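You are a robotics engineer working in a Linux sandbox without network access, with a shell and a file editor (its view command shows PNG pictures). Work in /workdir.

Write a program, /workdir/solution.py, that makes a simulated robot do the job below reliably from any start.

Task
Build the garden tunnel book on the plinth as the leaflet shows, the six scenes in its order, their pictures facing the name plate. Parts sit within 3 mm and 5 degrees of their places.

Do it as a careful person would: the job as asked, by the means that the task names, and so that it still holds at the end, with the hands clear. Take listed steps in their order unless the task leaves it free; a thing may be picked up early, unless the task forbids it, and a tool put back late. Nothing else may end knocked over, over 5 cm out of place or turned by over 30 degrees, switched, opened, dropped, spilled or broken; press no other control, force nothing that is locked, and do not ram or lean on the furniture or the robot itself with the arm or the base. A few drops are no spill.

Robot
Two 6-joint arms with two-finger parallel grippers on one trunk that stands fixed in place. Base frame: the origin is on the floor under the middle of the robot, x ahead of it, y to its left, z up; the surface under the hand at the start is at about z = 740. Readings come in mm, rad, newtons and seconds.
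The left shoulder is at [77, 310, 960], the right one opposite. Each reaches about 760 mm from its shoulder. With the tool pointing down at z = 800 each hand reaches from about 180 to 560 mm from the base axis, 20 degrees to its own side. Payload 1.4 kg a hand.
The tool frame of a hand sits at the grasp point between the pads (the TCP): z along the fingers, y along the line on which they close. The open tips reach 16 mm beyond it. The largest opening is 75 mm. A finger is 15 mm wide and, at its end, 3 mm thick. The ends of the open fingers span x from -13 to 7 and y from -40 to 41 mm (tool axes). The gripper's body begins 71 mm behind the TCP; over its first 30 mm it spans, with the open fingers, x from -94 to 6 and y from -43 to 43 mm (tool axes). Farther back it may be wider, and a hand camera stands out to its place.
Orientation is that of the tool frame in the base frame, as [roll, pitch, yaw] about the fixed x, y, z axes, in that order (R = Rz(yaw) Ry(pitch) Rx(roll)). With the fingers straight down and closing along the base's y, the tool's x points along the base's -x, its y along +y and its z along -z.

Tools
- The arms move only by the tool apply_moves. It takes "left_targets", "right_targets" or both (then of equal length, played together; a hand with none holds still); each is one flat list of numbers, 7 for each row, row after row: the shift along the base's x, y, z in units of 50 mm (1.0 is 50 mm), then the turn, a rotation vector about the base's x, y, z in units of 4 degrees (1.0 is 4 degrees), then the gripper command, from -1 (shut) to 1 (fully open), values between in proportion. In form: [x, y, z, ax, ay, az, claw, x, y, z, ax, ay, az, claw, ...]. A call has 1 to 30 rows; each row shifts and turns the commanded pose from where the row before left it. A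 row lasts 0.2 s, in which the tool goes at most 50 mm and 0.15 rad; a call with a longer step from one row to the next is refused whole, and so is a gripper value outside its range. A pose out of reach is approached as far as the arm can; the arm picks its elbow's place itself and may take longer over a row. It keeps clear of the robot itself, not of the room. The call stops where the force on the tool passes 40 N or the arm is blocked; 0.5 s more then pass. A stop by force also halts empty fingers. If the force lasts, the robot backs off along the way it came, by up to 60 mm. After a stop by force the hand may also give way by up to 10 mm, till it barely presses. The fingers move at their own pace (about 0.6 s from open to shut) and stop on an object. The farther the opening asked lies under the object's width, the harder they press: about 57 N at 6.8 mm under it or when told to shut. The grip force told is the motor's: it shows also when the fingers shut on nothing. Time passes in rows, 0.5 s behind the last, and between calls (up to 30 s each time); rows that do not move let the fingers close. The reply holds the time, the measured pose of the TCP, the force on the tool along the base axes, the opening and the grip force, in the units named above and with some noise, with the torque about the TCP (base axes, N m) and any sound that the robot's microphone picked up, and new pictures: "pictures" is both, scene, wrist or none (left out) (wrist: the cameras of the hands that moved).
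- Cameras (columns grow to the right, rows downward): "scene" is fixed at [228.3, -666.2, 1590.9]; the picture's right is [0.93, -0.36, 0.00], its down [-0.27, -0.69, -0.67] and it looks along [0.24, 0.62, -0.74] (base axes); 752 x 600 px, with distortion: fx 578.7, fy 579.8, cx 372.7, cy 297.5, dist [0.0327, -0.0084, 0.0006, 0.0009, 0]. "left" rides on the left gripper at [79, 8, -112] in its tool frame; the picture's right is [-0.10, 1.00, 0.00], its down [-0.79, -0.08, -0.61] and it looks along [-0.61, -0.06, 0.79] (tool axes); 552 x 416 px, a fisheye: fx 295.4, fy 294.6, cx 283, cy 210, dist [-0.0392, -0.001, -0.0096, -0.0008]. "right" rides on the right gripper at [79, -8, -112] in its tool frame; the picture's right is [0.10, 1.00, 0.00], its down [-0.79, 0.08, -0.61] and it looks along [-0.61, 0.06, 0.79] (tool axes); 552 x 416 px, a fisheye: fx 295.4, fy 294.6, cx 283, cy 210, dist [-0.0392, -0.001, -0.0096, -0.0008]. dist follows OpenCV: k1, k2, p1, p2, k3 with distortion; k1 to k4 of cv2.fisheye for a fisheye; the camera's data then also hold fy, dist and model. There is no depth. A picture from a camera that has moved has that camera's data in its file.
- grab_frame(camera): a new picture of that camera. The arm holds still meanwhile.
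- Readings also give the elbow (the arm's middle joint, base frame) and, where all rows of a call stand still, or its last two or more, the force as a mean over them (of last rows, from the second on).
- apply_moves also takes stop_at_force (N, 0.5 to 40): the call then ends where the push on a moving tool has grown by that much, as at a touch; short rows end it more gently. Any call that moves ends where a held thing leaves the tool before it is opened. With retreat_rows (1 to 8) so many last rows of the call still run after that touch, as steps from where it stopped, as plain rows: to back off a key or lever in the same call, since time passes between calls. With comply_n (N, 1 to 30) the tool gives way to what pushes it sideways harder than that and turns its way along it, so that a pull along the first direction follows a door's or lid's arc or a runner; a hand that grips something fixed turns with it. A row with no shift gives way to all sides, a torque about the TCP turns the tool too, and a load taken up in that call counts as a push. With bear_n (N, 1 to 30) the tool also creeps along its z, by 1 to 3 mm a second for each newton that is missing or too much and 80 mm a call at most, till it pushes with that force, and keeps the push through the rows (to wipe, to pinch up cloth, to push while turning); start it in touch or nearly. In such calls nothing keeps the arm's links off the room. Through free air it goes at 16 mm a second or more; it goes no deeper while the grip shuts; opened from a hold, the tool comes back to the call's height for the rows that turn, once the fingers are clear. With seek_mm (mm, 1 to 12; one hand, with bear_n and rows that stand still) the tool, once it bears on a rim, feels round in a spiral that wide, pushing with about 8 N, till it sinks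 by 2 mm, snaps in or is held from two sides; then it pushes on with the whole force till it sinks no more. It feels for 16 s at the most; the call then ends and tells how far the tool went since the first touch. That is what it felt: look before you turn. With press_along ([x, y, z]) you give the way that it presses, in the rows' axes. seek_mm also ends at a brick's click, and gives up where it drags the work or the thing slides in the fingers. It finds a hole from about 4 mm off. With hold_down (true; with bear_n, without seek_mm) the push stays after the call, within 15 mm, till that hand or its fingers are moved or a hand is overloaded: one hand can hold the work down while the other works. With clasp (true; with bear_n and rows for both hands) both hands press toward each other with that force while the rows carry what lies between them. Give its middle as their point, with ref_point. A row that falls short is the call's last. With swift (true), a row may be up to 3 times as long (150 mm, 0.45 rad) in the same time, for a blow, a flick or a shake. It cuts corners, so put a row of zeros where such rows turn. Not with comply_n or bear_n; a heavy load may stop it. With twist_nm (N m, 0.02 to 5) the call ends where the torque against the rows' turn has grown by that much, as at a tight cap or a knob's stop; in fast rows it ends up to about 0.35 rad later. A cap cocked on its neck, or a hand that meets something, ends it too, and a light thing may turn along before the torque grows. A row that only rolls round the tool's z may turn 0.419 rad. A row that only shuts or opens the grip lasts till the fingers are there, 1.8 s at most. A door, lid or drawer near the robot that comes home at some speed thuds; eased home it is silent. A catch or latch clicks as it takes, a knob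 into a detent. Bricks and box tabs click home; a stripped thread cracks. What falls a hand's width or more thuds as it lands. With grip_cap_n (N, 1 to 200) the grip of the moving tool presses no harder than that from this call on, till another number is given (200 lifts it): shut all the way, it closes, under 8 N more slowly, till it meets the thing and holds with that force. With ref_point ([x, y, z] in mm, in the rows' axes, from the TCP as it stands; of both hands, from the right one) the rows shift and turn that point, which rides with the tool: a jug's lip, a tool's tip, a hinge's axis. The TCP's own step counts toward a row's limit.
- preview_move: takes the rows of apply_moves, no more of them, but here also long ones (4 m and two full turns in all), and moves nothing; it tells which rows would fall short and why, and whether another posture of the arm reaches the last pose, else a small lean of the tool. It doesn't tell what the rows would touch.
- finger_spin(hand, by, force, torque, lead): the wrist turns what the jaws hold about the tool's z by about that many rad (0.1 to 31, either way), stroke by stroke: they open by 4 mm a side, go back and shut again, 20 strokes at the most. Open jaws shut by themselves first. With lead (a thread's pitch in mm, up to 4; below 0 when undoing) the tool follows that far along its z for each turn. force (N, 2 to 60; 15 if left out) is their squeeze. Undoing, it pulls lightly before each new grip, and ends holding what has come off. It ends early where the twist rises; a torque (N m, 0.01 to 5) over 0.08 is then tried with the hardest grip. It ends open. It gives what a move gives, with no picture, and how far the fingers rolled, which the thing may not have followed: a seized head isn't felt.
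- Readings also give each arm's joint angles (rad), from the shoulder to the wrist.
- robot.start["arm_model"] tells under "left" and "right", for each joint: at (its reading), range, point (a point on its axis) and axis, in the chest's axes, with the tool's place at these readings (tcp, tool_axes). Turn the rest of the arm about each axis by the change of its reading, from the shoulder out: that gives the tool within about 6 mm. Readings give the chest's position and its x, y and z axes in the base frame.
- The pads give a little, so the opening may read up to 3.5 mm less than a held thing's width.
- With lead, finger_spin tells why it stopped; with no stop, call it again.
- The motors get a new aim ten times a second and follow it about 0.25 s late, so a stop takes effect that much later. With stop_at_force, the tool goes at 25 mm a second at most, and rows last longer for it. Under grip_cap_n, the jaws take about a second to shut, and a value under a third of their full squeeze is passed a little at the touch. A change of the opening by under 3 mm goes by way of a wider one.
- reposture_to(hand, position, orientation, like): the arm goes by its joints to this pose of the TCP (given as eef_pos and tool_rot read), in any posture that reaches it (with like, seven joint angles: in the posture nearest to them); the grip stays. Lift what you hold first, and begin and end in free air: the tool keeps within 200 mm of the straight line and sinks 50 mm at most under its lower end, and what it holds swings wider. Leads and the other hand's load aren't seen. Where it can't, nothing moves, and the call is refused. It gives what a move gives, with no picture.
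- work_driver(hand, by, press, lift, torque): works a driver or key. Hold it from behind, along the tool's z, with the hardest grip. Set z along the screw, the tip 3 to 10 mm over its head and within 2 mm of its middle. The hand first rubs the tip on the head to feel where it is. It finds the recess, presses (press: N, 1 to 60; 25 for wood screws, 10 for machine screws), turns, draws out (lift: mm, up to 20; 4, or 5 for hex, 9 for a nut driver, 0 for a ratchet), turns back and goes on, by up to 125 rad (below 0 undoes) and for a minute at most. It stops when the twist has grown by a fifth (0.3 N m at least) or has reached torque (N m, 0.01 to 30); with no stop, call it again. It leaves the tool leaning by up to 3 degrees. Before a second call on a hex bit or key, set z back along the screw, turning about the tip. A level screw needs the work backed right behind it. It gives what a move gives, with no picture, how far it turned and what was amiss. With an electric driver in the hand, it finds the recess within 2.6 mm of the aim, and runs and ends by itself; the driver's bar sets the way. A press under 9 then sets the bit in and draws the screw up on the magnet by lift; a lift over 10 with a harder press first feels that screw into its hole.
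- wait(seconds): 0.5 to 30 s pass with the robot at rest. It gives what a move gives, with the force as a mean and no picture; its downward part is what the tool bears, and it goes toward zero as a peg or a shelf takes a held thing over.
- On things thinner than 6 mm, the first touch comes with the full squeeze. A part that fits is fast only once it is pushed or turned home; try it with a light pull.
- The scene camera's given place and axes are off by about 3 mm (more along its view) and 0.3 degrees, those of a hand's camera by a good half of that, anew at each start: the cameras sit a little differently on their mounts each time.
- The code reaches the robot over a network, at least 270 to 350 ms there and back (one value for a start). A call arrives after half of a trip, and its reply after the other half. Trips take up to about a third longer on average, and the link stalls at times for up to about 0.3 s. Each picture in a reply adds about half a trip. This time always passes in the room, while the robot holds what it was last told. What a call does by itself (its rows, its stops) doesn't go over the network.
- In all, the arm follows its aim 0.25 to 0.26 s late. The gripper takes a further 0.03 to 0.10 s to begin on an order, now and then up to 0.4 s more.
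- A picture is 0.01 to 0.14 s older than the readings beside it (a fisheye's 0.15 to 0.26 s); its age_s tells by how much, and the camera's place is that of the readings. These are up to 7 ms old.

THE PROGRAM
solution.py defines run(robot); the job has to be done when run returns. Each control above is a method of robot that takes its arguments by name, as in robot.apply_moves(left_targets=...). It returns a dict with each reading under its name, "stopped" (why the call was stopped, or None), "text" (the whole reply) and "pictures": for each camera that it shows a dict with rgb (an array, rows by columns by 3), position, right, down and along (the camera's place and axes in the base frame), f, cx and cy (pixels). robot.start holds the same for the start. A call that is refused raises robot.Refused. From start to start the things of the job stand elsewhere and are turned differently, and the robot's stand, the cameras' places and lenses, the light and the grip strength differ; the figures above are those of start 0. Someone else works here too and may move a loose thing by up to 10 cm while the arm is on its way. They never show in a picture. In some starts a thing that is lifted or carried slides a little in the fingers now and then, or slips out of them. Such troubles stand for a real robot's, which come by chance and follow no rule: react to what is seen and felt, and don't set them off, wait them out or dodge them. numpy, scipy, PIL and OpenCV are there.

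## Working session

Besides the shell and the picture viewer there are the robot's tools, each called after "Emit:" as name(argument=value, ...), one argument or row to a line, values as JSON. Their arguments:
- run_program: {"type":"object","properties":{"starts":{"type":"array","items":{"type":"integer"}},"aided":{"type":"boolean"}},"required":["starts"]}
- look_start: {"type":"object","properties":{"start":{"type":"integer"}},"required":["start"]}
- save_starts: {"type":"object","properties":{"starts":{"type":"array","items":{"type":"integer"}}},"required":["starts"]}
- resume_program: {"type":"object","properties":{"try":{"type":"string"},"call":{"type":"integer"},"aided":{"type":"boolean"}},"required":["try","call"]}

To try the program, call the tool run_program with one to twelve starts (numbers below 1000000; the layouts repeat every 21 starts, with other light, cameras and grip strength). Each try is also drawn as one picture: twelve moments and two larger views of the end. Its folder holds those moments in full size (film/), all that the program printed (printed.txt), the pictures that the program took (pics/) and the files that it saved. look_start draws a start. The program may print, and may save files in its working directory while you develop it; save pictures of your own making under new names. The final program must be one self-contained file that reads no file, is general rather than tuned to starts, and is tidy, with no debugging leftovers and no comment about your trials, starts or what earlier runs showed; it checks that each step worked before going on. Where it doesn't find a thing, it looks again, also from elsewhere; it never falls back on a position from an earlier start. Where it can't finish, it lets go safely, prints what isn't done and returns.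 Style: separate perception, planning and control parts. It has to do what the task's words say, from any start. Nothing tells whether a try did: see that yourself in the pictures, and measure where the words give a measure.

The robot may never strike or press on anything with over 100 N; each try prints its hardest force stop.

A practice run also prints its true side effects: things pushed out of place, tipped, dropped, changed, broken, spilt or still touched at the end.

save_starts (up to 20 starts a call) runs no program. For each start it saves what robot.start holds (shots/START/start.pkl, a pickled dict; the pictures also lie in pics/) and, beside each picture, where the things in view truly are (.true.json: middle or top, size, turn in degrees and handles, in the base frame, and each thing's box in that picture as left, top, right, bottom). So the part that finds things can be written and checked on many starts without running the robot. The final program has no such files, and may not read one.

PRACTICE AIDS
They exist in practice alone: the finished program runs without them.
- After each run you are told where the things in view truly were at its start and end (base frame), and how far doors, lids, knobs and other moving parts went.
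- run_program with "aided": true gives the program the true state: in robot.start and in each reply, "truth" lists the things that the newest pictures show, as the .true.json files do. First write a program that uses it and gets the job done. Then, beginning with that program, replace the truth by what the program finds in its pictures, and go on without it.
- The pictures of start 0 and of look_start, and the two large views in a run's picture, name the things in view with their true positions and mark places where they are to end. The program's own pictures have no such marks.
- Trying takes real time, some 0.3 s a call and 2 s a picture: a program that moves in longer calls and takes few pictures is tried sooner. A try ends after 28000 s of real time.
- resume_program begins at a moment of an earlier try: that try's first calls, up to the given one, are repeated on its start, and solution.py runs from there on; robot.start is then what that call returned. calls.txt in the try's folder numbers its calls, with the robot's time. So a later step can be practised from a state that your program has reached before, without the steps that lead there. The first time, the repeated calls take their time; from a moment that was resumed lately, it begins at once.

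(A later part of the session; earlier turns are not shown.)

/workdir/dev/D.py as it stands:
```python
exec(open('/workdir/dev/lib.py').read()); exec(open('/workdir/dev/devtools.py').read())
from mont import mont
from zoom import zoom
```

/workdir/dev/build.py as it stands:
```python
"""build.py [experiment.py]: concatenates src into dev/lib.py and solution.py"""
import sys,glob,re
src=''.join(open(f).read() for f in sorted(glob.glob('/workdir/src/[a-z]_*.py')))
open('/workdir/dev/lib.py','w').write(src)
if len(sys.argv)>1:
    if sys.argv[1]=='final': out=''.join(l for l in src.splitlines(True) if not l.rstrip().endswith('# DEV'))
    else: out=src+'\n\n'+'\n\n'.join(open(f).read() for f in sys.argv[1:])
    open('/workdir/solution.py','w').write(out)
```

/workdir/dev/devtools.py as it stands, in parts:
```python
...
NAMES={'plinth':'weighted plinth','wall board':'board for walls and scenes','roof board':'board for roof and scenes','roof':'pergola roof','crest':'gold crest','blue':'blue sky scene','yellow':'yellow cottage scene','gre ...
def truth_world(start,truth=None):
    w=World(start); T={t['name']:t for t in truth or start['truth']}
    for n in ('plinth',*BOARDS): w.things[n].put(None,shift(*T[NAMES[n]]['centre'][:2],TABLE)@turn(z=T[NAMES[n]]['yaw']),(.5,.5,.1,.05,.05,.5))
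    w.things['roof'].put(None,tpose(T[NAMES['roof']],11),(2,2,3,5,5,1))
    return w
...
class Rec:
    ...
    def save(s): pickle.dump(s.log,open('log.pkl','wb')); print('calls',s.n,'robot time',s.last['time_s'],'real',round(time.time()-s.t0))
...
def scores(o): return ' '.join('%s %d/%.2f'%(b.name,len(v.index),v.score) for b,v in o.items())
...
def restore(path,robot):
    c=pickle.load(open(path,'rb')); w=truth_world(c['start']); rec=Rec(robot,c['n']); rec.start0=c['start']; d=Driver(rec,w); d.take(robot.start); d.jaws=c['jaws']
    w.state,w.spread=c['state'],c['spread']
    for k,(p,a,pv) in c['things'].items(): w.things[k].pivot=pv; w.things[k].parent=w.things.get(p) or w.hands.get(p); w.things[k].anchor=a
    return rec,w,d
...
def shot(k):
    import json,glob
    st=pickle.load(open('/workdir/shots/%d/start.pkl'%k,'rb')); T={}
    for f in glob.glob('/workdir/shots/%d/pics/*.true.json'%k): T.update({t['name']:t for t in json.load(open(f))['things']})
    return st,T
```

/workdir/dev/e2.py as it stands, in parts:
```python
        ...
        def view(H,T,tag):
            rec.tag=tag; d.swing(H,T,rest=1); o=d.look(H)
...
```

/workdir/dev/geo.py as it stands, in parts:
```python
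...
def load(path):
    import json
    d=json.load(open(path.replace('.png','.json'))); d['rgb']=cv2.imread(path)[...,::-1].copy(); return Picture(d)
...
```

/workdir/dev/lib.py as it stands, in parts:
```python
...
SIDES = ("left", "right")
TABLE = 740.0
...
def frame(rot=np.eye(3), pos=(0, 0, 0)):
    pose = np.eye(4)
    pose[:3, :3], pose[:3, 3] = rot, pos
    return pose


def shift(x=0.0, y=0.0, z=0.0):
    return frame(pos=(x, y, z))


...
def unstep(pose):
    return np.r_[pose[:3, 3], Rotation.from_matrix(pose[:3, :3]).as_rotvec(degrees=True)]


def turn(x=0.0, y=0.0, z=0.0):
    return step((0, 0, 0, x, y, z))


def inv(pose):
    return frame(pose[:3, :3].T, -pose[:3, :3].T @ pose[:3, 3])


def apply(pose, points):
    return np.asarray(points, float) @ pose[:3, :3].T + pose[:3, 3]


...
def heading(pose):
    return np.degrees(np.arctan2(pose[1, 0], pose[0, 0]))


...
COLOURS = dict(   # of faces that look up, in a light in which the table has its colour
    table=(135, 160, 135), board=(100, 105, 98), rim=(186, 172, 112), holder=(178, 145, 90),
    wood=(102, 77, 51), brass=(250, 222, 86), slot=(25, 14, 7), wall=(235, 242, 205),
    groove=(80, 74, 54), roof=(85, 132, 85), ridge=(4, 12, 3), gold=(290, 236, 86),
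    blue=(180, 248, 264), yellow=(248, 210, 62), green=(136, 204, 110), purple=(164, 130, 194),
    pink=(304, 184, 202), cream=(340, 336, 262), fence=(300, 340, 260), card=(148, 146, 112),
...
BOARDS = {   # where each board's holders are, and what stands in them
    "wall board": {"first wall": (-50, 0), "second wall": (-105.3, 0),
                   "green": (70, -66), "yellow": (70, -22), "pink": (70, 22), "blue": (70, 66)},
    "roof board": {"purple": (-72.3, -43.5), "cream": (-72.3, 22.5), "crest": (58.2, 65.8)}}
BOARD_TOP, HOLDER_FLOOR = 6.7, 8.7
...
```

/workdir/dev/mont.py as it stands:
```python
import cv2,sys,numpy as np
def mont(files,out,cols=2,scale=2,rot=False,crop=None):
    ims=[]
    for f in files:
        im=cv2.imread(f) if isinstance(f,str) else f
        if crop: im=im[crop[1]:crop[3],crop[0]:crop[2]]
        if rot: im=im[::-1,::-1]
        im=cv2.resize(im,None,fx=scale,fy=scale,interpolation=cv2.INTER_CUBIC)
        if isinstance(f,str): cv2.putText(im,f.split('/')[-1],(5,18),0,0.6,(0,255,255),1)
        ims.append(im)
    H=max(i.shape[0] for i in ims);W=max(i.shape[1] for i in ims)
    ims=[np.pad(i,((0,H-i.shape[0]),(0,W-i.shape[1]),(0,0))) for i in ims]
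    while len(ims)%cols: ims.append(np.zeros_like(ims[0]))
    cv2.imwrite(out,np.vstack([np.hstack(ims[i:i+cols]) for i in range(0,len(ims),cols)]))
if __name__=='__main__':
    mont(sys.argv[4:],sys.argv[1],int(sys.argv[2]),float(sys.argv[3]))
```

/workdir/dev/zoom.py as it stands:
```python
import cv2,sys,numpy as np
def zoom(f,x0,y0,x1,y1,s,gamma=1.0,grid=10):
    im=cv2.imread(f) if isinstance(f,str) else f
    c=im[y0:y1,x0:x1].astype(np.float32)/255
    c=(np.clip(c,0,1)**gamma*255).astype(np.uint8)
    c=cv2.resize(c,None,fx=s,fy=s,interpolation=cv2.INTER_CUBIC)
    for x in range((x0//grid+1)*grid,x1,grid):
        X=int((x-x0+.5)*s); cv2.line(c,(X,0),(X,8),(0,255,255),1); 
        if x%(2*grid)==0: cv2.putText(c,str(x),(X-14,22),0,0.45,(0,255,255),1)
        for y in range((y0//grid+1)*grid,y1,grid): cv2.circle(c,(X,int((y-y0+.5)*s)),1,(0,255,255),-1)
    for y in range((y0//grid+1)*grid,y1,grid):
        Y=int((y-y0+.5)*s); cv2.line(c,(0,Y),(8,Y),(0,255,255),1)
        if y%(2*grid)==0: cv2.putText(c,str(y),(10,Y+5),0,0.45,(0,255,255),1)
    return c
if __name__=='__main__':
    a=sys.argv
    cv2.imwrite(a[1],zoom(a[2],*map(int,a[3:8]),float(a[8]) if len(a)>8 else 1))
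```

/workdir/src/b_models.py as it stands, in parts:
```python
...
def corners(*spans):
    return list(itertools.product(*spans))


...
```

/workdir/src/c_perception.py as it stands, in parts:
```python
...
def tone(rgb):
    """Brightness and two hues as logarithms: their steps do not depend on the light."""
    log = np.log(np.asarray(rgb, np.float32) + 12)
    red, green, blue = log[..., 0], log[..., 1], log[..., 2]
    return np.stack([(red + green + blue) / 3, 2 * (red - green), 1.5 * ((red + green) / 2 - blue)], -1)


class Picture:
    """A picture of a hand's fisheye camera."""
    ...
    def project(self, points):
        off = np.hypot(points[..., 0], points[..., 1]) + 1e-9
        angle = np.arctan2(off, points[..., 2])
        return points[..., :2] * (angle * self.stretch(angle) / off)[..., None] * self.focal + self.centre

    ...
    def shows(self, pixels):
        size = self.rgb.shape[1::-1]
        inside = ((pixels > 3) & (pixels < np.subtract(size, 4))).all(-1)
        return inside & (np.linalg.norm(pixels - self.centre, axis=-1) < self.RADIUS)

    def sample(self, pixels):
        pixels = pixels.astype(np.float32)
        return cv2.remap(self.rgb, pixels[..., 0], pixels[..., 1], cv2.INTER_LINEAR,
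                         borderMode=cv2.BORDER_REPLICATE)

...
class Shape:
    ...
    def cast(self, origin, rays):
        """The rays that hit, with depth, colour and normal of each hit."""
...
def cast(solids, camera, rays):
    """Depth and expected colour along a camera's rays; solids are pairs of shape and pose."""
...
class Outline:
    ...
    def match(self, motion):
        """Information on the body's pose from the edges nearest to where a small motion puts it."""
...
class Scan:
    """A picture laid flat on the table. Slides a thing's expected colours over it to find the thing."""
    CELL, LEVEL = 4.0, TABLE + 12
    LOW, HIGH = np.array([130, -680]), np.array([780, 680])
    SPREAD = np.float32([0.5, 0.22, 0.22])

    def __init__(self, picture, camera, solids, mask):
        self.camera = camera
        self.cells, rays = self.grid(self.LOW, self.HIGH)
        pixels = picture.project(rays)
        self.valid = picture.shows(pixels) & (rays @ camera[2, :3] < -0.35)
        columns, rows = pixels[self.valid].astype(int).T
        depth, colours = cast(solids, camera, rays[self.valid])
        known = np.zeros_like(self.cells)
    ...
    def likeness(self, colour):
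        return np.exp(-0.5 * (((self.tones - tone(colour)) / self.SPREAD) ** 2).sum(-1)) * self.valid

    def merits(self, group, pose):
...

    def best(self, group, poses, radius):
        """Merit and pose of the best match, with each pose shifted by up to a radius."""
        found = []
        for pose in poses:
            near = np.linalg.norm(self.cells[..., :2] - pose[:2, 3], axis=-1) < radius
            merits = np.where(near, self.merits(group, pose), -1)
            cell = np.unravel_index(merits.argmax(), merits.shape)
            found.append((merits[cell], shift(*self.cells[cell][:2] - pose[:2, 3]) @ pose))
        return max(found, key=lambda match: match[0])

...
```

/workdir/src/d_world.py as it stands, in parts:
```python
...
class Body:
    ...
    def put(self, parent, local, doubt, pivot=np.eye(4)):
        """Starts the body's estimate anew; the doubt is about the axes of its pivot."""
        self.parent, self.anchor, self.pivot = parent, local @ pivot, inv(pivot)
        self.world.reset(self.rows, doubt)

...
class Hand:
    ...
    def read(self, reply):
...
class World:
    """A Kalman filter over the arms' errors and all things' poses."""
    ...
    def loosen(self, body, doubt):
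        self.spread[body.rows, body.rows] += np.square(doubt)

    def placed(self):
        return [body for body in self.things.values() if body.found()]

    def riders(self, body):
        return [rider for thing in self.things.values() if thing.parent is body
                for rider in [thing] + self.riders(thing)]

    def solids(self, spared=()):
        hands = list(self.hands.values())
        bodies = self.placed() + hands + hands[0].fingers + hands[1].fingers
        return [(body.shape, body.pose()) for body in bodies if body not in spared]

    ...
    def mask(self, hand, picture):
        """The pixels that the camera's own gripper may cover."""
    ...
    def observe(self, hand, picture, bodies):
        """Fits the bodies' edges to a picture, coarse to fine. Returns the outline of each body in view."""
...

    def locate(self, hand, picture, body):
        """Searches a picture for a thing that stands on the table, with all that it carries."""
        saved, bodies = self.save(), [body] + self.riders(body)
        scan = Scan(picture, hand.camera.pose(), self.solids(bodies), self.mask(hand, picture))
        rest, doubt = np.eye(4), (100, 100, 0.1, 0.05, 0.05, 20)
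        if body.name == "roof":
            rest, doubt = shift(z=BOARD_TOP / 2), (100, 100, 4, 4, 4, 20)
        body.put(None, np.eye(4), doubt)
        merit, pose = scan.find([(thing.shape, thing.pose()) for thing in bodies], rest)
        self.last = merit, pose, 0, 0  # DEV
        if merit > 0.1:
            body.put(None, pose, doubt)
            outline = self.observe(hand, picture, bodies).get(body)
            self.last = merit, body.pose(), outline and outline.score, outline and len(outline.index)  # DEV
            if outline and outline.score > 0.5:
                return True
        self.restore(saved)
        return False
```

View /workdir/dev/v/a.png

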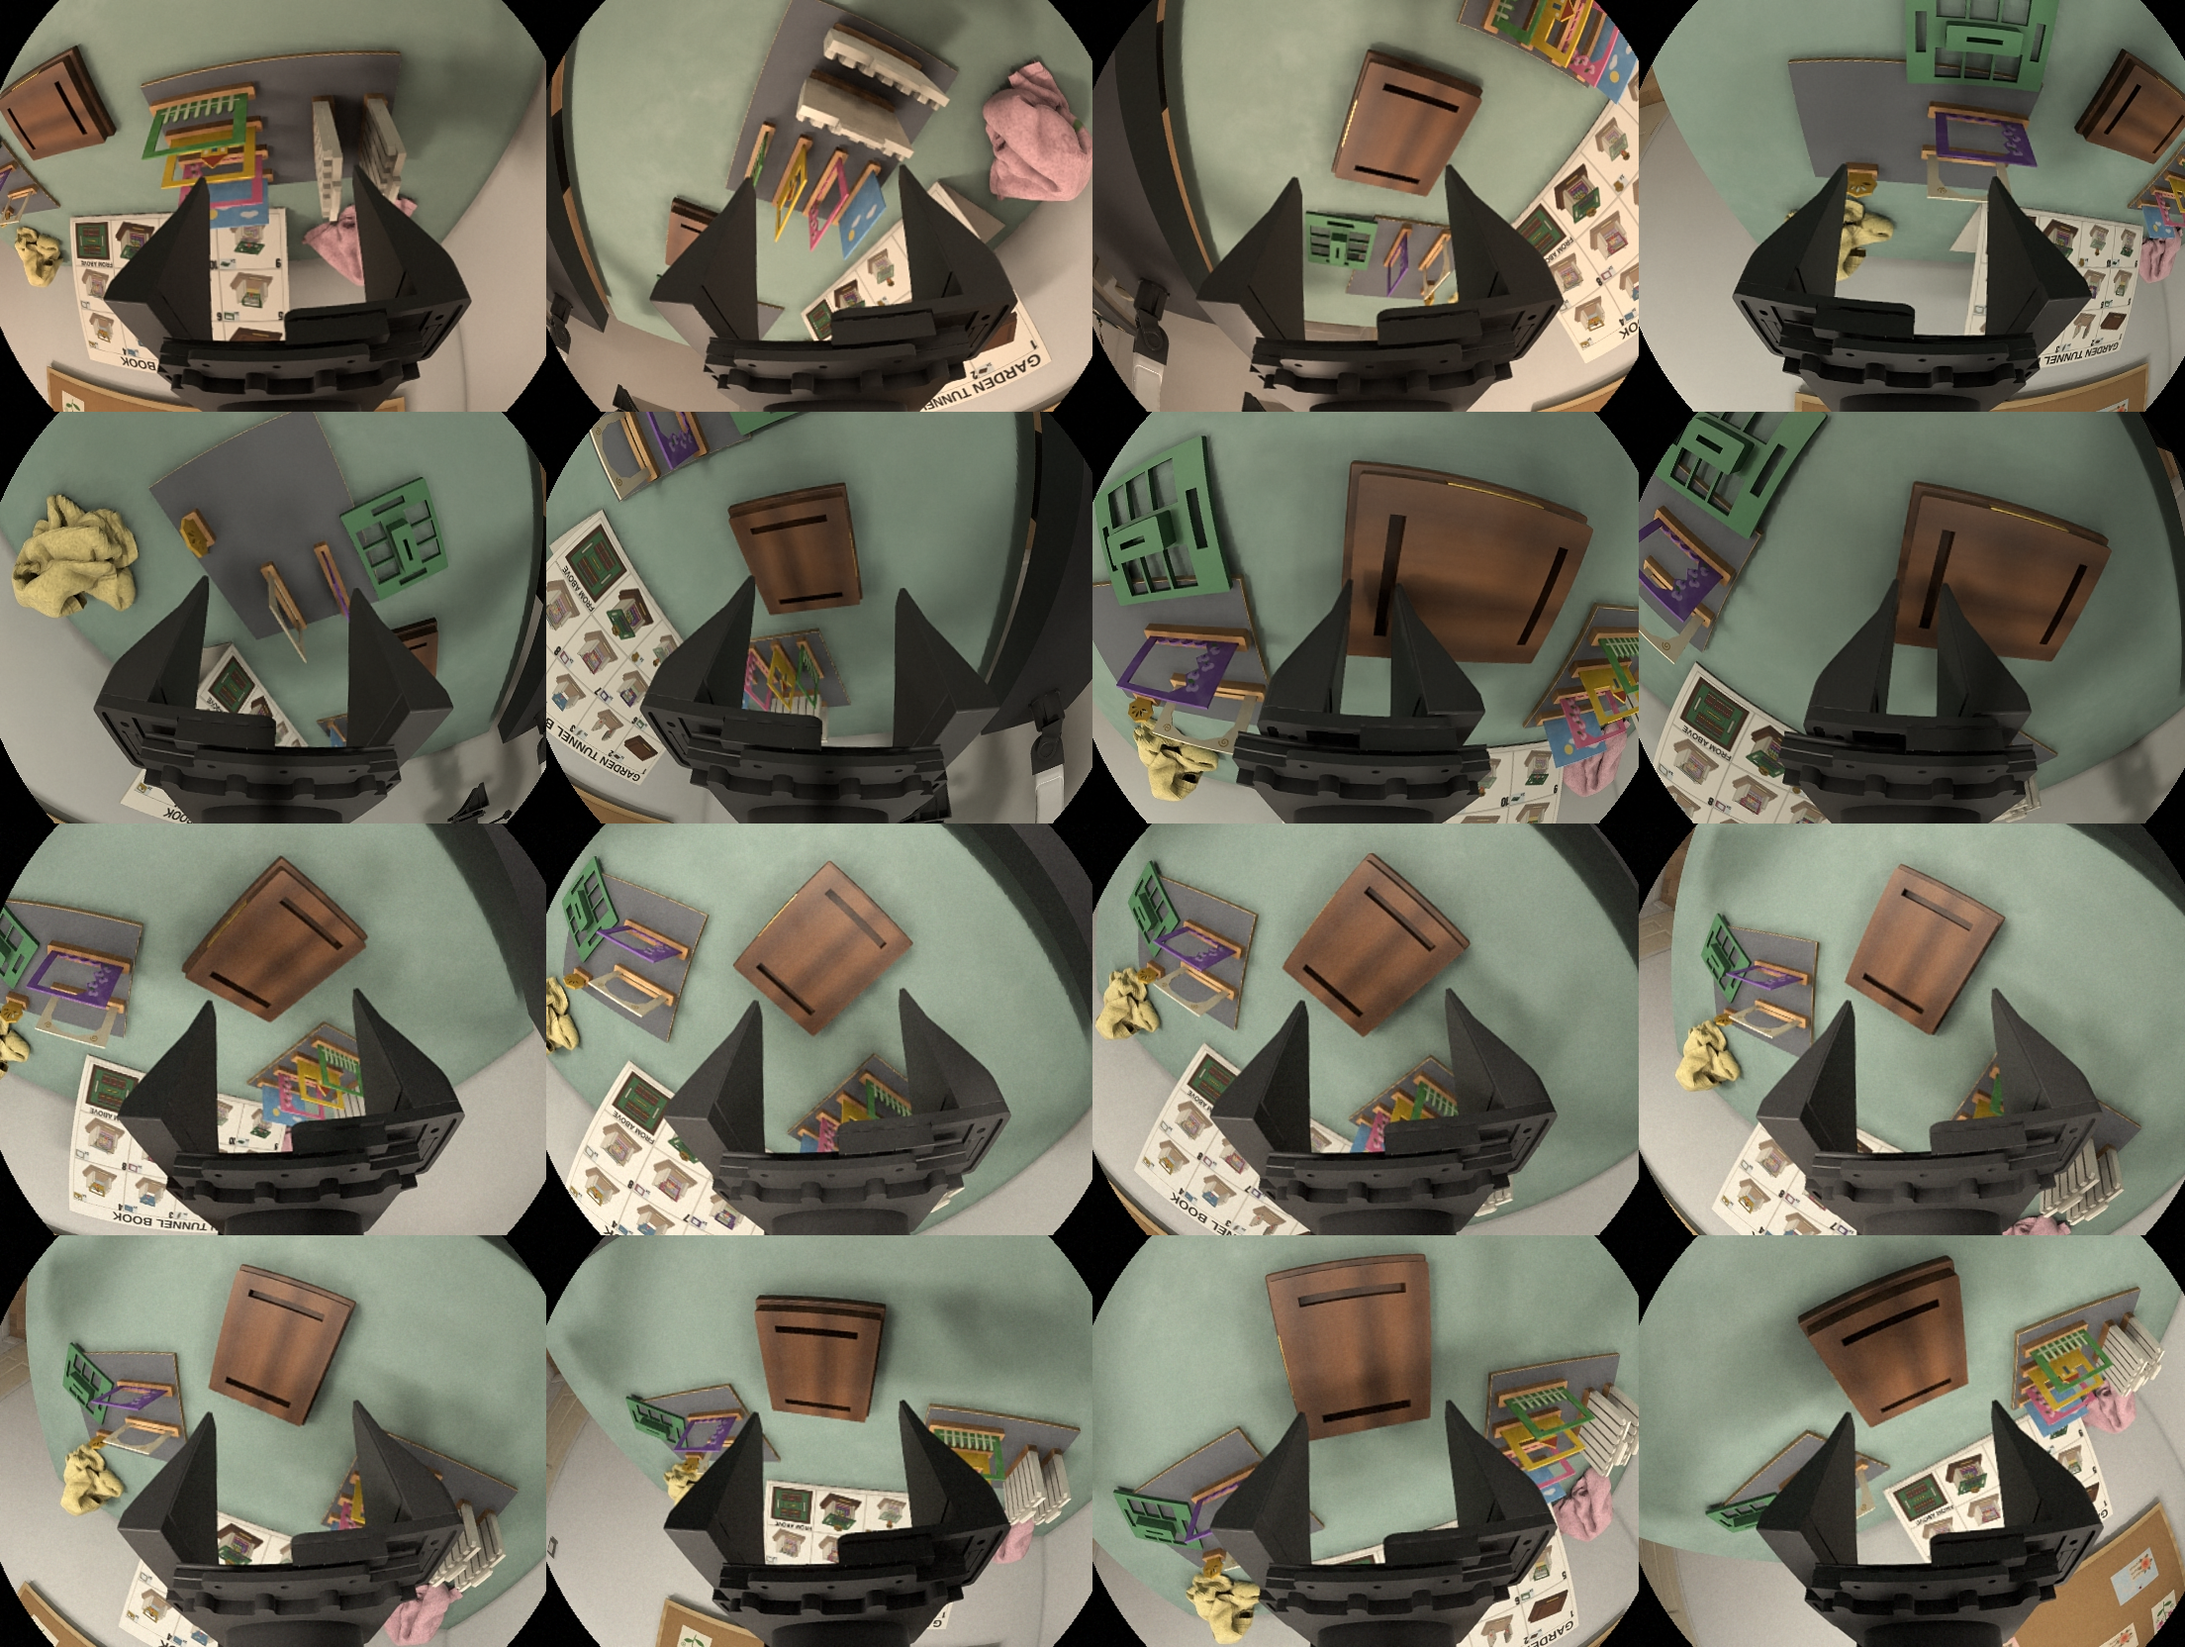

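```bash
cd /workdir/dev; python - <<'E'
from D import *
import json,glob,collections
L=pickle.load(open('/workdir/runs/009_start10/log.pkl','rb'))
for i,(tag,r) in enumerate(L[:24]):
    if tag=='drag' and r['call']=='apply_moves':
        R=np.reshape(r['kw']['right_targets'],(-1,7)); print(i,len(R),'cmd',R[:,:3].sum(0)*50,R[:,3:6].sum(0)*4,'->',r['right_eef_pos'],np.degrees(r['right_tool_rot']),r['right_ft_force'],r['right_wrist_torque'],r['right_opening'])
print(L[20][1]['text'])
for k in range(21):
    st,T=shot(k)
    print(k,[(n[:14],[int(x) for x in t['centre'][:2]],[int(x) for x in t['size']]) for n,t in T.items() if n not in NAMES.values() and 'wall' not in n and 'centre' in t and t['centre'][0]<690 and t['centre'][0]>100])
E
```

```text
14 16 cmd [  50.48   23.37 -133.4 ] [-10.24   8.86 -73.35] -> [423.6, -55.4, 797.4] [-179.74   -2.58  176.53] [1.1, 0.5, 0.6] [0.01, 0.05, 0.03] 21.6
16 2 cmd [ 2.5  -3.95 -9.71] [-0.15 -0.01 -0.25] -> [426.1, -59.6, 788.8] [-179.28   -2.81  175.9 ] [-3.0, -1.5, -0.3] [0.01, 0.05, 0.0] 21.6
17 6 cmd [ -0.13   0.44 -16.2 ] [ 0.29 -0.26  0.37] -> [426.9, -59.6, 773.0] [-179.51   -2.64  175.78] [-1.5, 0.4, 0.2] [0.02, 0.04, -0.02] 21.6
18 2 cmd [0. 0. 0.] [0. 0. 0.] -> [427.2, -59.5, 772.7] [-179.79   -2.41  176.01] [3.7, 4.9, 4.2] [-0.49, 0.1, 0.11] 16.6
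19 24 cmd [-85.56   6.04   0.54] [ 1.6   0.23 44.12] -> [367.7, -37.0, 769.8] [ 179.91    5.5  -144.27] [9.7, 1.6, 1.3] [0.3, 0.36, -0.78] 16.6
20 3 cmd [19.83 -0.04 -0.06] [0.06 0.01 0.  ] -> [372.0, -39.9, 770.4] [ 178.82    2.12 -143.98] [-3.0, 1.5, 0.1] [-0.04, -0.39, -0.65] 16.6
21 2 cmd [0. 0. 0.] [0. 0. 0.] -> [363.6, -48.1, 772.2] [ 178.42   -0.92 -140.32] [-1.9, 0.3, 0.8] [-0.01, -0.06, -0.05] 21.8
22 6 cmd [ 0.27 -0.4  60.11] [-0.  0. -0.] -> [360.1, -52.5, 829.0] [ 178.3    -2.18 -139.69] [-0.9, 0.3, -2.1] [0.02, -0.01, 0.02] 21.6
time_s: 46.0
left_eef_pos: [265.1, 449.6, 962.7]
left_tool_rot: [3.14, 0.002, -3.131]
left_ft_force: [0.8, 0.7, 0.2]
left_wrist_torque: [0.0, -0.02, 0.01]
left_opening: 75.0
left_gripper_force: 0.1
left_joint angles: [-0.543, 0.072, 0.0, 1.82, 1.25, 1.571, -0.532]
left_elbow: [93.1, 320.0, 1222.9]
right_eef_pos: [372.0, -39.9, 770.4]
right_tool_rot: [3.121, 0.037, -2.513]
right_ft_force: [-3.0, 1.5, 0.1]
right_wrist_torque: [-0.04, -0.39, -0.65]
right_opening: 16.6
right_gripper_force: 54.4
right_joint angles: [0.681, 0.857, 0.0, 1.454, 0.792, 1.552, 0.054]
right_elbow: [230.0, -162.1, 1133.0]
right joints allow a turn about the tool's z of: [2.094, -2.094]
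chest position: [0.1, 0.3, 959.9]
chest axes: [[1.0, 0.0, 0.0], [0.0, 1.0, -0.0001], [0.0, 0.0001, 1.0]]
head pan, tilt: [-0.117, 0.984]
0 []
1 []
2 []
3 []
4 []
5 []
6 []
7 []
8 []
9 []
10 []
11 []
12 []
13 []
14 []
15 []
16 []
17 []
18 []
19 []
20 []
```

```bash
cd /workdir/dev; cat > t14.py <<'E'
from D import *
ims=[]
for k in range(int(sys.argv[1]),int(sys.argv[2])):
    st,T=shot(k); p=st['pictures']['scene']
    R=np.array([p['right'],p['down'],p['along']]); x,y=np.meshgrid(np.arange(800,100,-3.),np.arange(650,-650,-3.),indexing='ij')
    P=(np.stack([x,y,0*x+740],-1)-p['position'])@R.T
    uv=cv2.projectPoints(P.reshape(-1,3),np.zeros(3),np.zeros(3),np.array([[p['f'],0,p['cx']],[0,p['fy'],p['cy']],[0,0,1]]),np.array(p['dist']))[0].reshape(*x.shape,2).astype(np.float32)
    im=cv2.remap(p['rgb'][...,::-1].copy(),uv[...,0],uv[...,1],1); cv2.circle(im,(int(650/3),int((800-325)/3)),34,(0,0,255),1); cv2.putText(im,str(k),(5,20),0,.7,(255,255,255),2); ims.append(im)
mont(ims,'v/a.png',5,1)
E
python t14.py 0 40
```

```text
(no output)
```

View /workdir/dev/v/a.png

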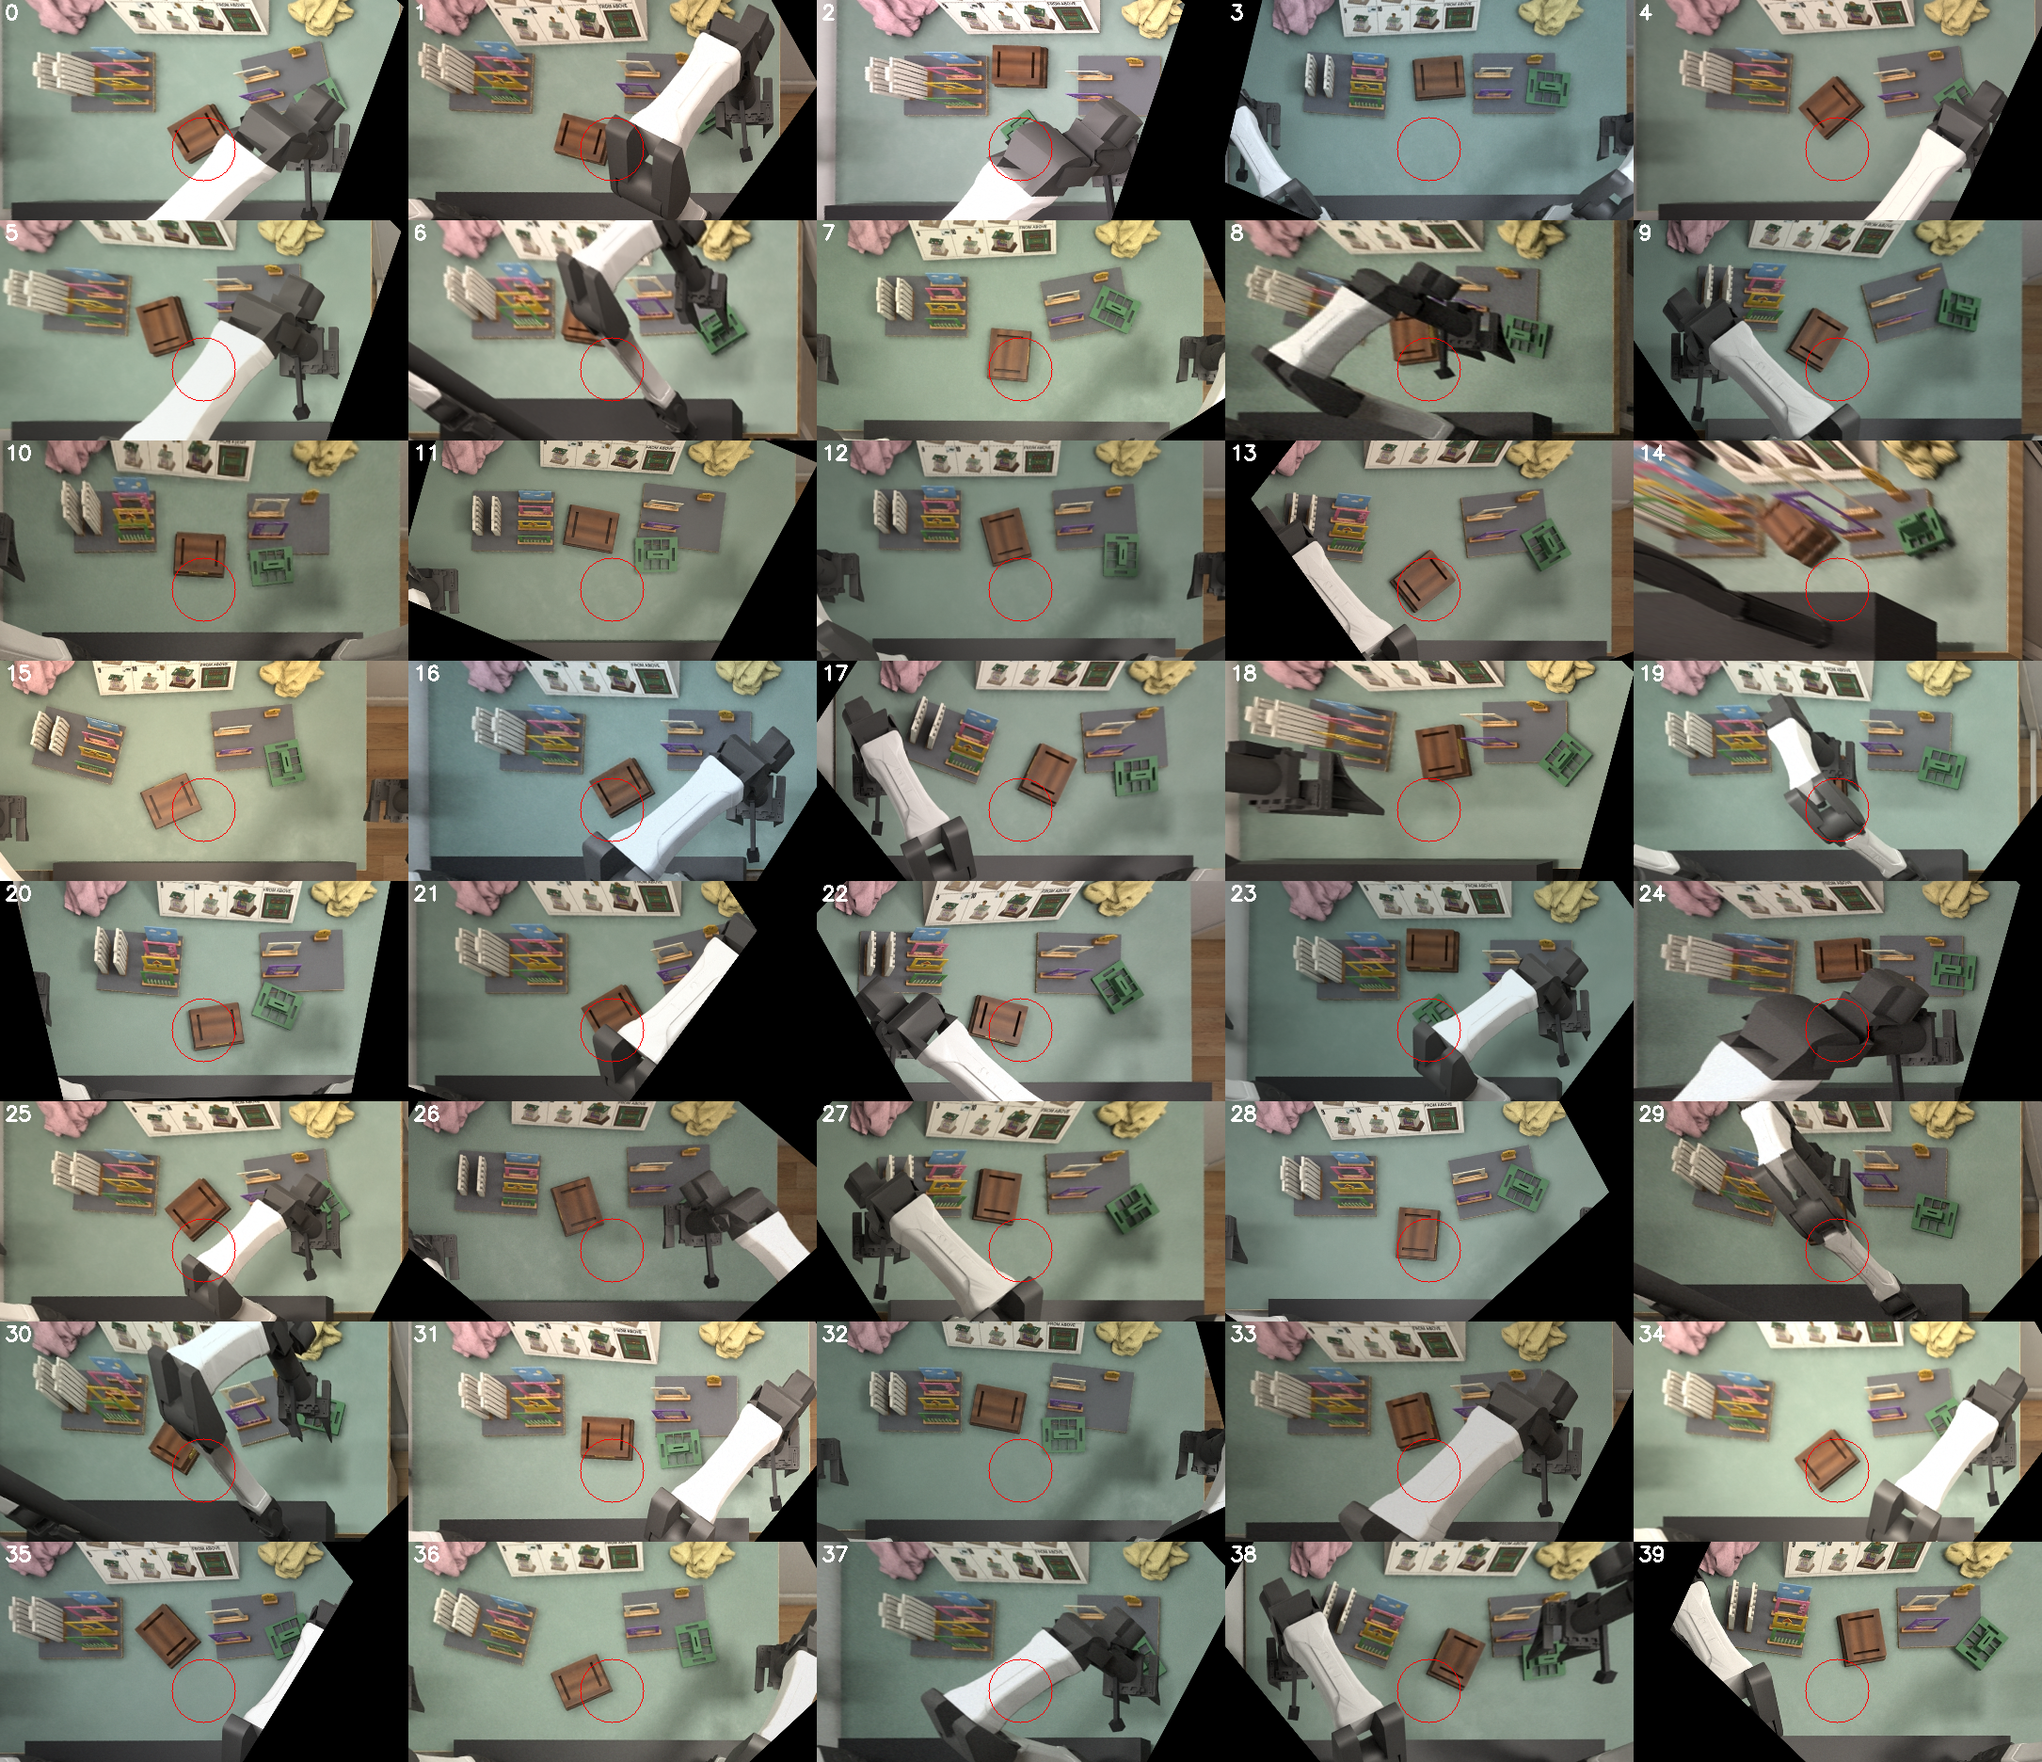

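```bash
cd /workdir; df -h . | tail -1; du -sh runs; python - <<'E'
s=open('src/c_perception.py').read()
s=s.replace('''    SPREAD = np.float32([0.5, 0.22, 0.22])
''','')
s=s.replace('''        return np.exp(-0.5 * (((self.tones - tone(colour)) / self.SPREAD) ** 2).sum(-1)) * self.valid
''','''        expected = tone(colour)
        spread = np.float32([0.45, 0.11, 0.13]) + 0.2 * np.abs(expected - tone(COLOURS["table"]))
        return np.exp(-0.5 * (((self.tones - expected) / spread) ** 2).sum(-1)) * self.valid
''')
a=s.index('    def best(self')
s=s[:a]+'''    def best(self, group, pose, yaws, radius):
        """Merit and pose of the best match, with the pose turned by each yaw and shifted by up to a radius."""
        near = np.linalg.norm(self.cells[..., :2] - pose[:2, 3], axis=-1) < radius
        found = []
        for yaw in yaws:
            turned = frame(turn(z=yaw)[:3, :3] @ pose[:3, :3], pose[:3, 3])
            merits = np.where(near, self.merits(group, turned), -1)
            cell = np.unravel_index(merits.argmax(), merits.shape)
            found.append((merits[cell], shift(*self.cells[cell][:2] - pose[:2, 3]) @ turned))
        return max(found, key=lambda match: match[0])

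    def nearby(self, group, pose):
        """Merit and pose of a group that may have been pushed away from a pose."""
        _, pose = self.best(group, pose, range(-40, 41, 10), 140)
        return self.best(group, pose, range(-9, 10, 3), 50)

    def anywhere(self, group, rest):
        """Merit and pose of a group, whose first shape is about alike when turned round, anywhere in view."""
        spots = self.cells[self.valid][:, :2]
        middle = np.average(spots, 0, np.linalg.norm(spots - self.camera[:2, 3], axis=1) ** -2)
        _, pose = self.best(group[:1], shift(*middle, TABLE) @ rest, range(0, 180, 9), np.inf)
        _, pose = self.best(group, pose, range(0, 360, 90), 100)
        return self.best(group, pose, range(-12, 13, 3), 50)
'''
open('src/c_perception.py','w').write(s)
s=open('src/d_world.py').read()
a=s.index('    def locate(self')
s=s[:a]+'''    def survey(self, hand, picture):
        """Fits all that should be in view. Returns the outline of each body."""
        return self.observe(hand, picture, self.placed() + ([] if self.held(hand) else hand.fingers))

    def group(self, body):
        """The shapes of a thing and of all that it carries, with their poses relative to it."""
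        def local(thing):
            return np.eye(4) if thing is body else local(thing.parent) @ thing.local()
        return [(thing.shape, local(thing)) for thing in [body] + self.riders(body)]

    def scan(self, hand, picture, spared=()):
        return Scan(picture, hand.camera.pose(), self.solids(spared), self.mask(hand, picture))

    def set_down(self, body, pose, doubt=100):
        """Starts anew on a thing that stands on the table. Only the roof can lie askew, on a board's edge."""
        high, askew = (4, 4) if body.name == "roof" else (0.1, 0.05)
        height = BOARD_TOP / 2 if body.name == "roof" else 0
        body.put(None, shift(*pose[:2, 3], TABLE + height) @ turn(z=heading(pose)),
                 (doubt, doubt, high, askew, askew, min(doubt, 20)))

    def discover(self, hand, picture):
        """Searches a picture for the things that are not found yet, the clearest first."""
        missing = self.missing()
        while missing:
            scan = self.scan(hand, picture)
            merit, pose, body = max(((*scan.anywhere(self.group(body), np.eye(4)), body) for body in missing),
                                    key=lambda match: match[0])
            note("discover", body.name, merit, unstep(pose))  # DEV
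            if merit < 0.2:
                return
            missing.remove(body)
            saved = self.save()
            self.set_down(body, pose)
            outlines = self.observe(hand, picture, [body] + self.riders(body))
            note("  fit", scores(outlines), unstep(body.pose()))  # DEV
            if score(outlines, body) < 0.6:
                self.restore(saved)

    def track(self, hand, picture, body):
        """Fits a picture. Where the body fits badly, tries whether it has been pushed away or has slipped."""
        before = self.save()
        outlines = self.survey(hand, picture)
        if score(outlines, body) < 0.55:
            after = self.save()
            self.restore(before)
            if body.parent:
                self.loosen(body, (8, 0.5, 8, 2, 12, 1))
            else:
                scan = self.scan(hand, picture, [body] + self.riders(body))
                self.set_down(body, scan.nearby(self.group(body), body.pose())[1])
            others = self.survey(hand, picture)
            note("  second guess", body.name, score(outlines, body), score(others, body))  # DEV
            if score(others, body) > max(score(outlines, body) + 0.15, 0.45):
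                return others
            self.restore(after)
        return outlines

    def plate_side(self, hand, picture):
        """The sign of y at the plinth's end that bears the name plate; 0 if no end is in plain view."""
        camera, pose = hand.camera.pose(), self.things["plinth"].pose()
        eye = apply(inv(pose), camera[:3, 3])
        side = np.sign(eye[1])
        spots = np.array(corners(range(-66, 67, 4), (side * 60.5,), (18, 21)))
        points = apply(inv(camera) @ pose, spots)
        far, pixels = np.linalg.norm(points, axis=1), picture.project(points)
        slant = (abs(eye[1]) - 60) / far.mean()
        if slant < 0.3 or not picture.shows(pixels).all():
            return 0
        columns, rows = pixels.astype(int).T
        free = ~self.mask(hand, picture)[rows, columns] & (cast(self.solids(), camera, points / far[:, None])[0] > far - 3)
        if free.mean() < 0.8:
            return 0
        tones, off = tone(picture.sample(pixels[None])[0]), np.abs(spots[:, 0])
        contrast = np.median(tones[free & (off < 27)], 0) - np.median(tones[free & (off > 33)], 0)
        note("plate", side, slant, contrast)  # DEV
        self.contrast = side, slant, contrast  # DEV
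        brassy = contrast @ (1, -0.5, 1)
        return side if brassy > 0.6 else -side if brassy < 0.3 else 0


def score(outlines, body):
    """The share of a body's visible edges that a picture bears out."""
    return outlines[body].score if body in outlines else 0
'''
s=s.replace('''    def riders(self, body):''','''    def missing(self):
        return [body for body in self.things.values() if not body.parent and not body.found()]

    def held(self, hand):
        return next((body for body in self.things.values() if body.parent is hand), None)

    def riders(self, body):''')
open('src/d_world.py','w').write(s)
s=open('dev/devtools.py').read()
s+='''
VERBOSE=True
def note(*a):
    if VERBOSE: print(*[('%.2f'%x if isinstance(x,(float,np.floating)) else x) for x in a])
'''
open('dev/devtools.py','w').write(s)
E
python dev/build.py; cd dev; cat > t13.py <<'E'
from D import *
import D
for run in sys.argv[1:]:
    L=pickle.load(open('/workdir/runs/%s/log.pkl'%run,'rb')); st=L[0][1]; _,T=shot(int(run.split('start')[1])); cnt=0
    print({n:(T[NAMES[n]]['centre'][:2],T[NAMES[n]]['yaw']) for n in (*BOARDS,'plinth','roof')})
    for i,(tag,r) in enumerate(L[1:]):
        if 'left_opening' in r: last=r
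        for side in SIDES:
            if side in (r.get('pictures') or {}) and cnt<7:
                cnt+=1; w=World(st)
                for H in w.hands.values(): H.read(last)
                H=w.hands[side]; pic=Picture(r['pictures'][side]); t=time.time(); print('--',run,i,side); w.discover(H,pic); print('%.1fs'%(time.time()-t))
E
python t13.py 009_start10
```

```text
/dev/vda        252G  2.2G   79G   3% /
332M	runs
{'wall board': ([537.0, 279.0], -89.0), 'roof board': ([530.0, -270.0], -90.0), 'plinth': ([428.0, 11.0], -93.0), 'roof': ([393.0, -217.0], -84.0)}
-- 009_start10 1 left
discover plinth 0.27 [462.  -4. 740.   0.   0.  90.]
  fit plinth 510/0.98 [445.57  15.67 740.    -0.     0.    91.09]
discover wall board 0.02 [ 562. -260.  740.    0.    0.  -84.]
5.2s
-- 009_start10 3 left
discover wall board 0.38 [542. 284. 740.   0.   0. -84.]
  fit wall board 1142/0.80 first wall 234/0.94 second wall 275/0.71 blue 80/0.97 yellow 230/0.66 green 38/0.53 pink 238/0.75 [533.44 285.8  740.     0.    -0.   -84.52]
discover plinth 0.15 [ 134. -208.  740.    0.    0.  -87.]
4.5s
-- 009_start10 5 left
discover plinth 0.40 [434.   8. 740.   0.   0.  90.]
  fit plinth 529/0.79 [430.94  16.71 740.     0.     0.    91.36]
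discover roof 0.43 [ 418. -220.  740.    0.    0.   96.]
  fit roof 526/0.86 [ 414.15 -215.01  744.22   -4.47   -3.65   99.99]
discover roof board 0.15 [ 554. -256.  740.    0.    0.  -84.]
7.3s
-- 009_start10 8 right
discover plinth 0.63 [422.   8. 740.   0.   0.  84.]
  fit plinth 543/0.94 [444.55   9.94 740.     0.     0.    86.67]
discover roof 0.31 [ 414. -216.  740.    0.    0.   93.]
  fit roof 561/0.69 [ 409.52 -217.07  745.41   -4.44   -3.74   95.21]
discover roof board 0.24 [ 546. -268.  740.   -0.   -0.  -90.]
  fit roof board 758/1.00 crest 38/0.71 purple 234/0.80 cream 118/0.78 [ 542.88 -270.85  740.01    0.01    0.    -90.4 ]
discover wall board 0.08 [558. 280. 740.  -0.  -0. -90.]
10.7s
-- 009_start10 10 right
discover roof 0.59 [ 386. -208.  740.    0.    0.   96.]
  fit roof 871/0.76 [ 379.24 -215.28  743.55   -0.41   -1.01   95.23]
discover roof board 0.46 [ 510. -272.  740.   -0.   -0.  -93.]
  fit roof board 981/0.96 crest 70/0.96 purple 86/0.95 cream 257/0.80 [ 533.06 -271.15  740.      0.     -0.    -90.5 ]
discover plinth 0.15 [430.  12. 740.   0.   0.  87.]
6.6s
-- 009_start10 12 right
discover plinth 0.80 [422.   4. 740.   0.   0.  87.]
  fit plinth 529/0.97 [439.46  11.73 740.     0.     0.    86.49]
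discover wall board 0.09 [550. 284. 740.   0.   0. -87.]
5.6s
-- 009_start10 14 right
discover plinth 0.45 [430.   8. 740.   0.   0.  87.]
  fit plinth 505/0.75 [444.    10.48 740.     0.     0.    86.42]
discover roof 0.31 [ 410. -220.  740.    0.    0.   90.]
  fit roof 685/0.74 [ 408.3  -217.25  744.9    -4.46   -3.84   95.02]
discover wall board 0.03 [562. 280. 740.  -0.  -0. -90.]
11.2s
```

```bash
cd /workdir/dev; cat > t15.py <<'E'
exec(open('/workdir/dev/D.py').read()); VERBOSE=False
for k in range(40):
    st,T=shot(k); w=truth_world(st,list(T.values()))
    for s in SIDES:
        H=w.hands[s]; pic=Picture(st['pictures'][s]); o=w.survey(H,pic); w.contrast=None
        if score(o,w.things['plinth'])>.6:
            r=w.plate_side(H,pic)
            if w.contrast: print(k,s,r,'side %d slant %.2f'%w.contrast[:2],w.contrast[2],'%.2f'%(w.contrast[2]@(1,-.5,1)))
E
python t15.py
```

```text
0 right -1.0 side 1 slant 0.61 [0.   0.01 0.  ] -0.00
1 left -1.0 side -1 slant 0.45 [ 0.65 -0.14  0.43] 1.15
2 left -1.0 side -1 slant 0.54 [ 0.42 -0.22  0.41] 0.94
2 right -1.0 side -1 slant 0.49 [ 0.4  -0.24  0.29] 0.80
3 left -1.0 side 1 slant 0.37 [ 0.   -0.01  0.02] 0.03
3 right -1.0 side 1 slant 0.56 [-0.03  0.01  0.02] -0.01
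4 right -1.0 side 1 slant 0.76 [-0.01 -0.02 -0.01] -0.01
5 left -1.0 side -1 slant 0.69 [ 0.68 -0.21  0.43] 1.22
5 right -1.0 side 1 slant 0.60 [-0.03  0.01  0.01] -0.02
6 right -1.0 side -1 slant 0.79 [ 0.51 -0.28  0.29] 0.95
7 left -1.0 side 1 slant 0.63 [-0.03 -0.02  0.  ] -0.01
7 right -1.0 side -1 slant 0.80 [ 0.49 -0.29  0.35] 0.98
8 left -1.0 side 1 slant 0.70 [ 0.02  0.01 -0.02] -0.00
8 right -1.0 side -1 slant 0.66 [ 0.66 -0.19  0.3 ] 1.05
9 left -1.0 side 1 slant 0.30 [-0.04 -0.02  0.01] -0.03
9 right -1.0 side -1 slant 0.82 [ 0.53 -0.3   0.36] 1.04
10 left -1.0 side -1 slant 0.34 [ 0.53 -0.11  0.33] 0.92
11 left -1.0 side 1 slant 0.58 [-0.02 -0.01 -0.01] -0.03
12 left -1.0 side 1 slant 0.75 [ 0.01 -0.01 -0.  ] 0.02
12 right -1.0 side -1 slant 0.56 [ 0.41 -0.22  0.25] 0.77
16 right -1.0 side 1 slant 0.65 [-0.02  0.01 -0.01] -0.04
17 left -1.0 side -1 slant 0.51 [ 0.52 -0.17  0.32] 0.93
17 right -1.0 side 1 slant 0.80 [ 0.03 -0.04 -0.03] 0.01
18 left -1.0 side 1 slant 0.79 [-0.   -0.02 -0.02] -0.01
19 right -1.0 side 1 slant 0.39 [ 0.02 -0.02 -0.01] 0.02
21 right -1.0 side 1 slant 0.60 [-0.03 -0.02  0.02] -0.00
22 left -1.0 side -1 slant 0.44 [ 0.64 -0.14  0.41] 1.12
23 right -1.0 side -1 slant 0.51 [ 0.41 -0.23  0.25] 0.78
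24 left -1.0 side 1 slant 0.38 [ 0.02 -0.01 -0.  ] 0.03
24 right -1.0 side 1 slant 0.54 [-0.02 -0.01  0.01] -0.01
25 right -1.0 side 1 slant 0.78 [ 0.01 -0.01 -0.01] 0.00
26 left -1.0 side -1 slant 0.71 [ 0.66 -0.16  0.47] 1.21
27 right -1.0 side -1 slant 0.80 [ 0.43 -0.29  0.29] 0.86
28 left -1.0 side 1 slant 0.68 [-0.01  0.02  0.02] 0.00
28 right -1.0 side -1 slant 0.76 [ 0.5  -0.26  0.37] 1.01
29 left -1.0 side 1 slant 0.69 [ 0.01 -0.02  0.02] 0.04
30 left -1.0 side 1 slant 0.30 [-0.02  0.    0.01] -0.02
30 right -1.0 side -1 slant 0.84 [ 0.48 -0.33  0.3 ] 0.95
31 left -1.0 side -1 slant 0.34 [ 0.52 -0.1   0.31] 0.88
32 left -1.0 side 1 slant 0.60 [-0.02  0.02 -0.  ] -0.03
33 left -1.0 side 1 slant 0.71 [ 0.02 -0.   -0.  ] 0.02
33 right -1.0 side -1 slant 0.56 [ 0.42 -0.23  0.25] 0.79
37 right -1.0 side 1 slant 0.65 [-0.01  0.02  0.04] 0.01
38 left -1.0 side -1 slant 0.51 [ 0.63 -0.16  0.32] 1.03
39 left -1.0 side 1 slant 0.79 [ 0.03 -0.04 -0.02] 0.03
```

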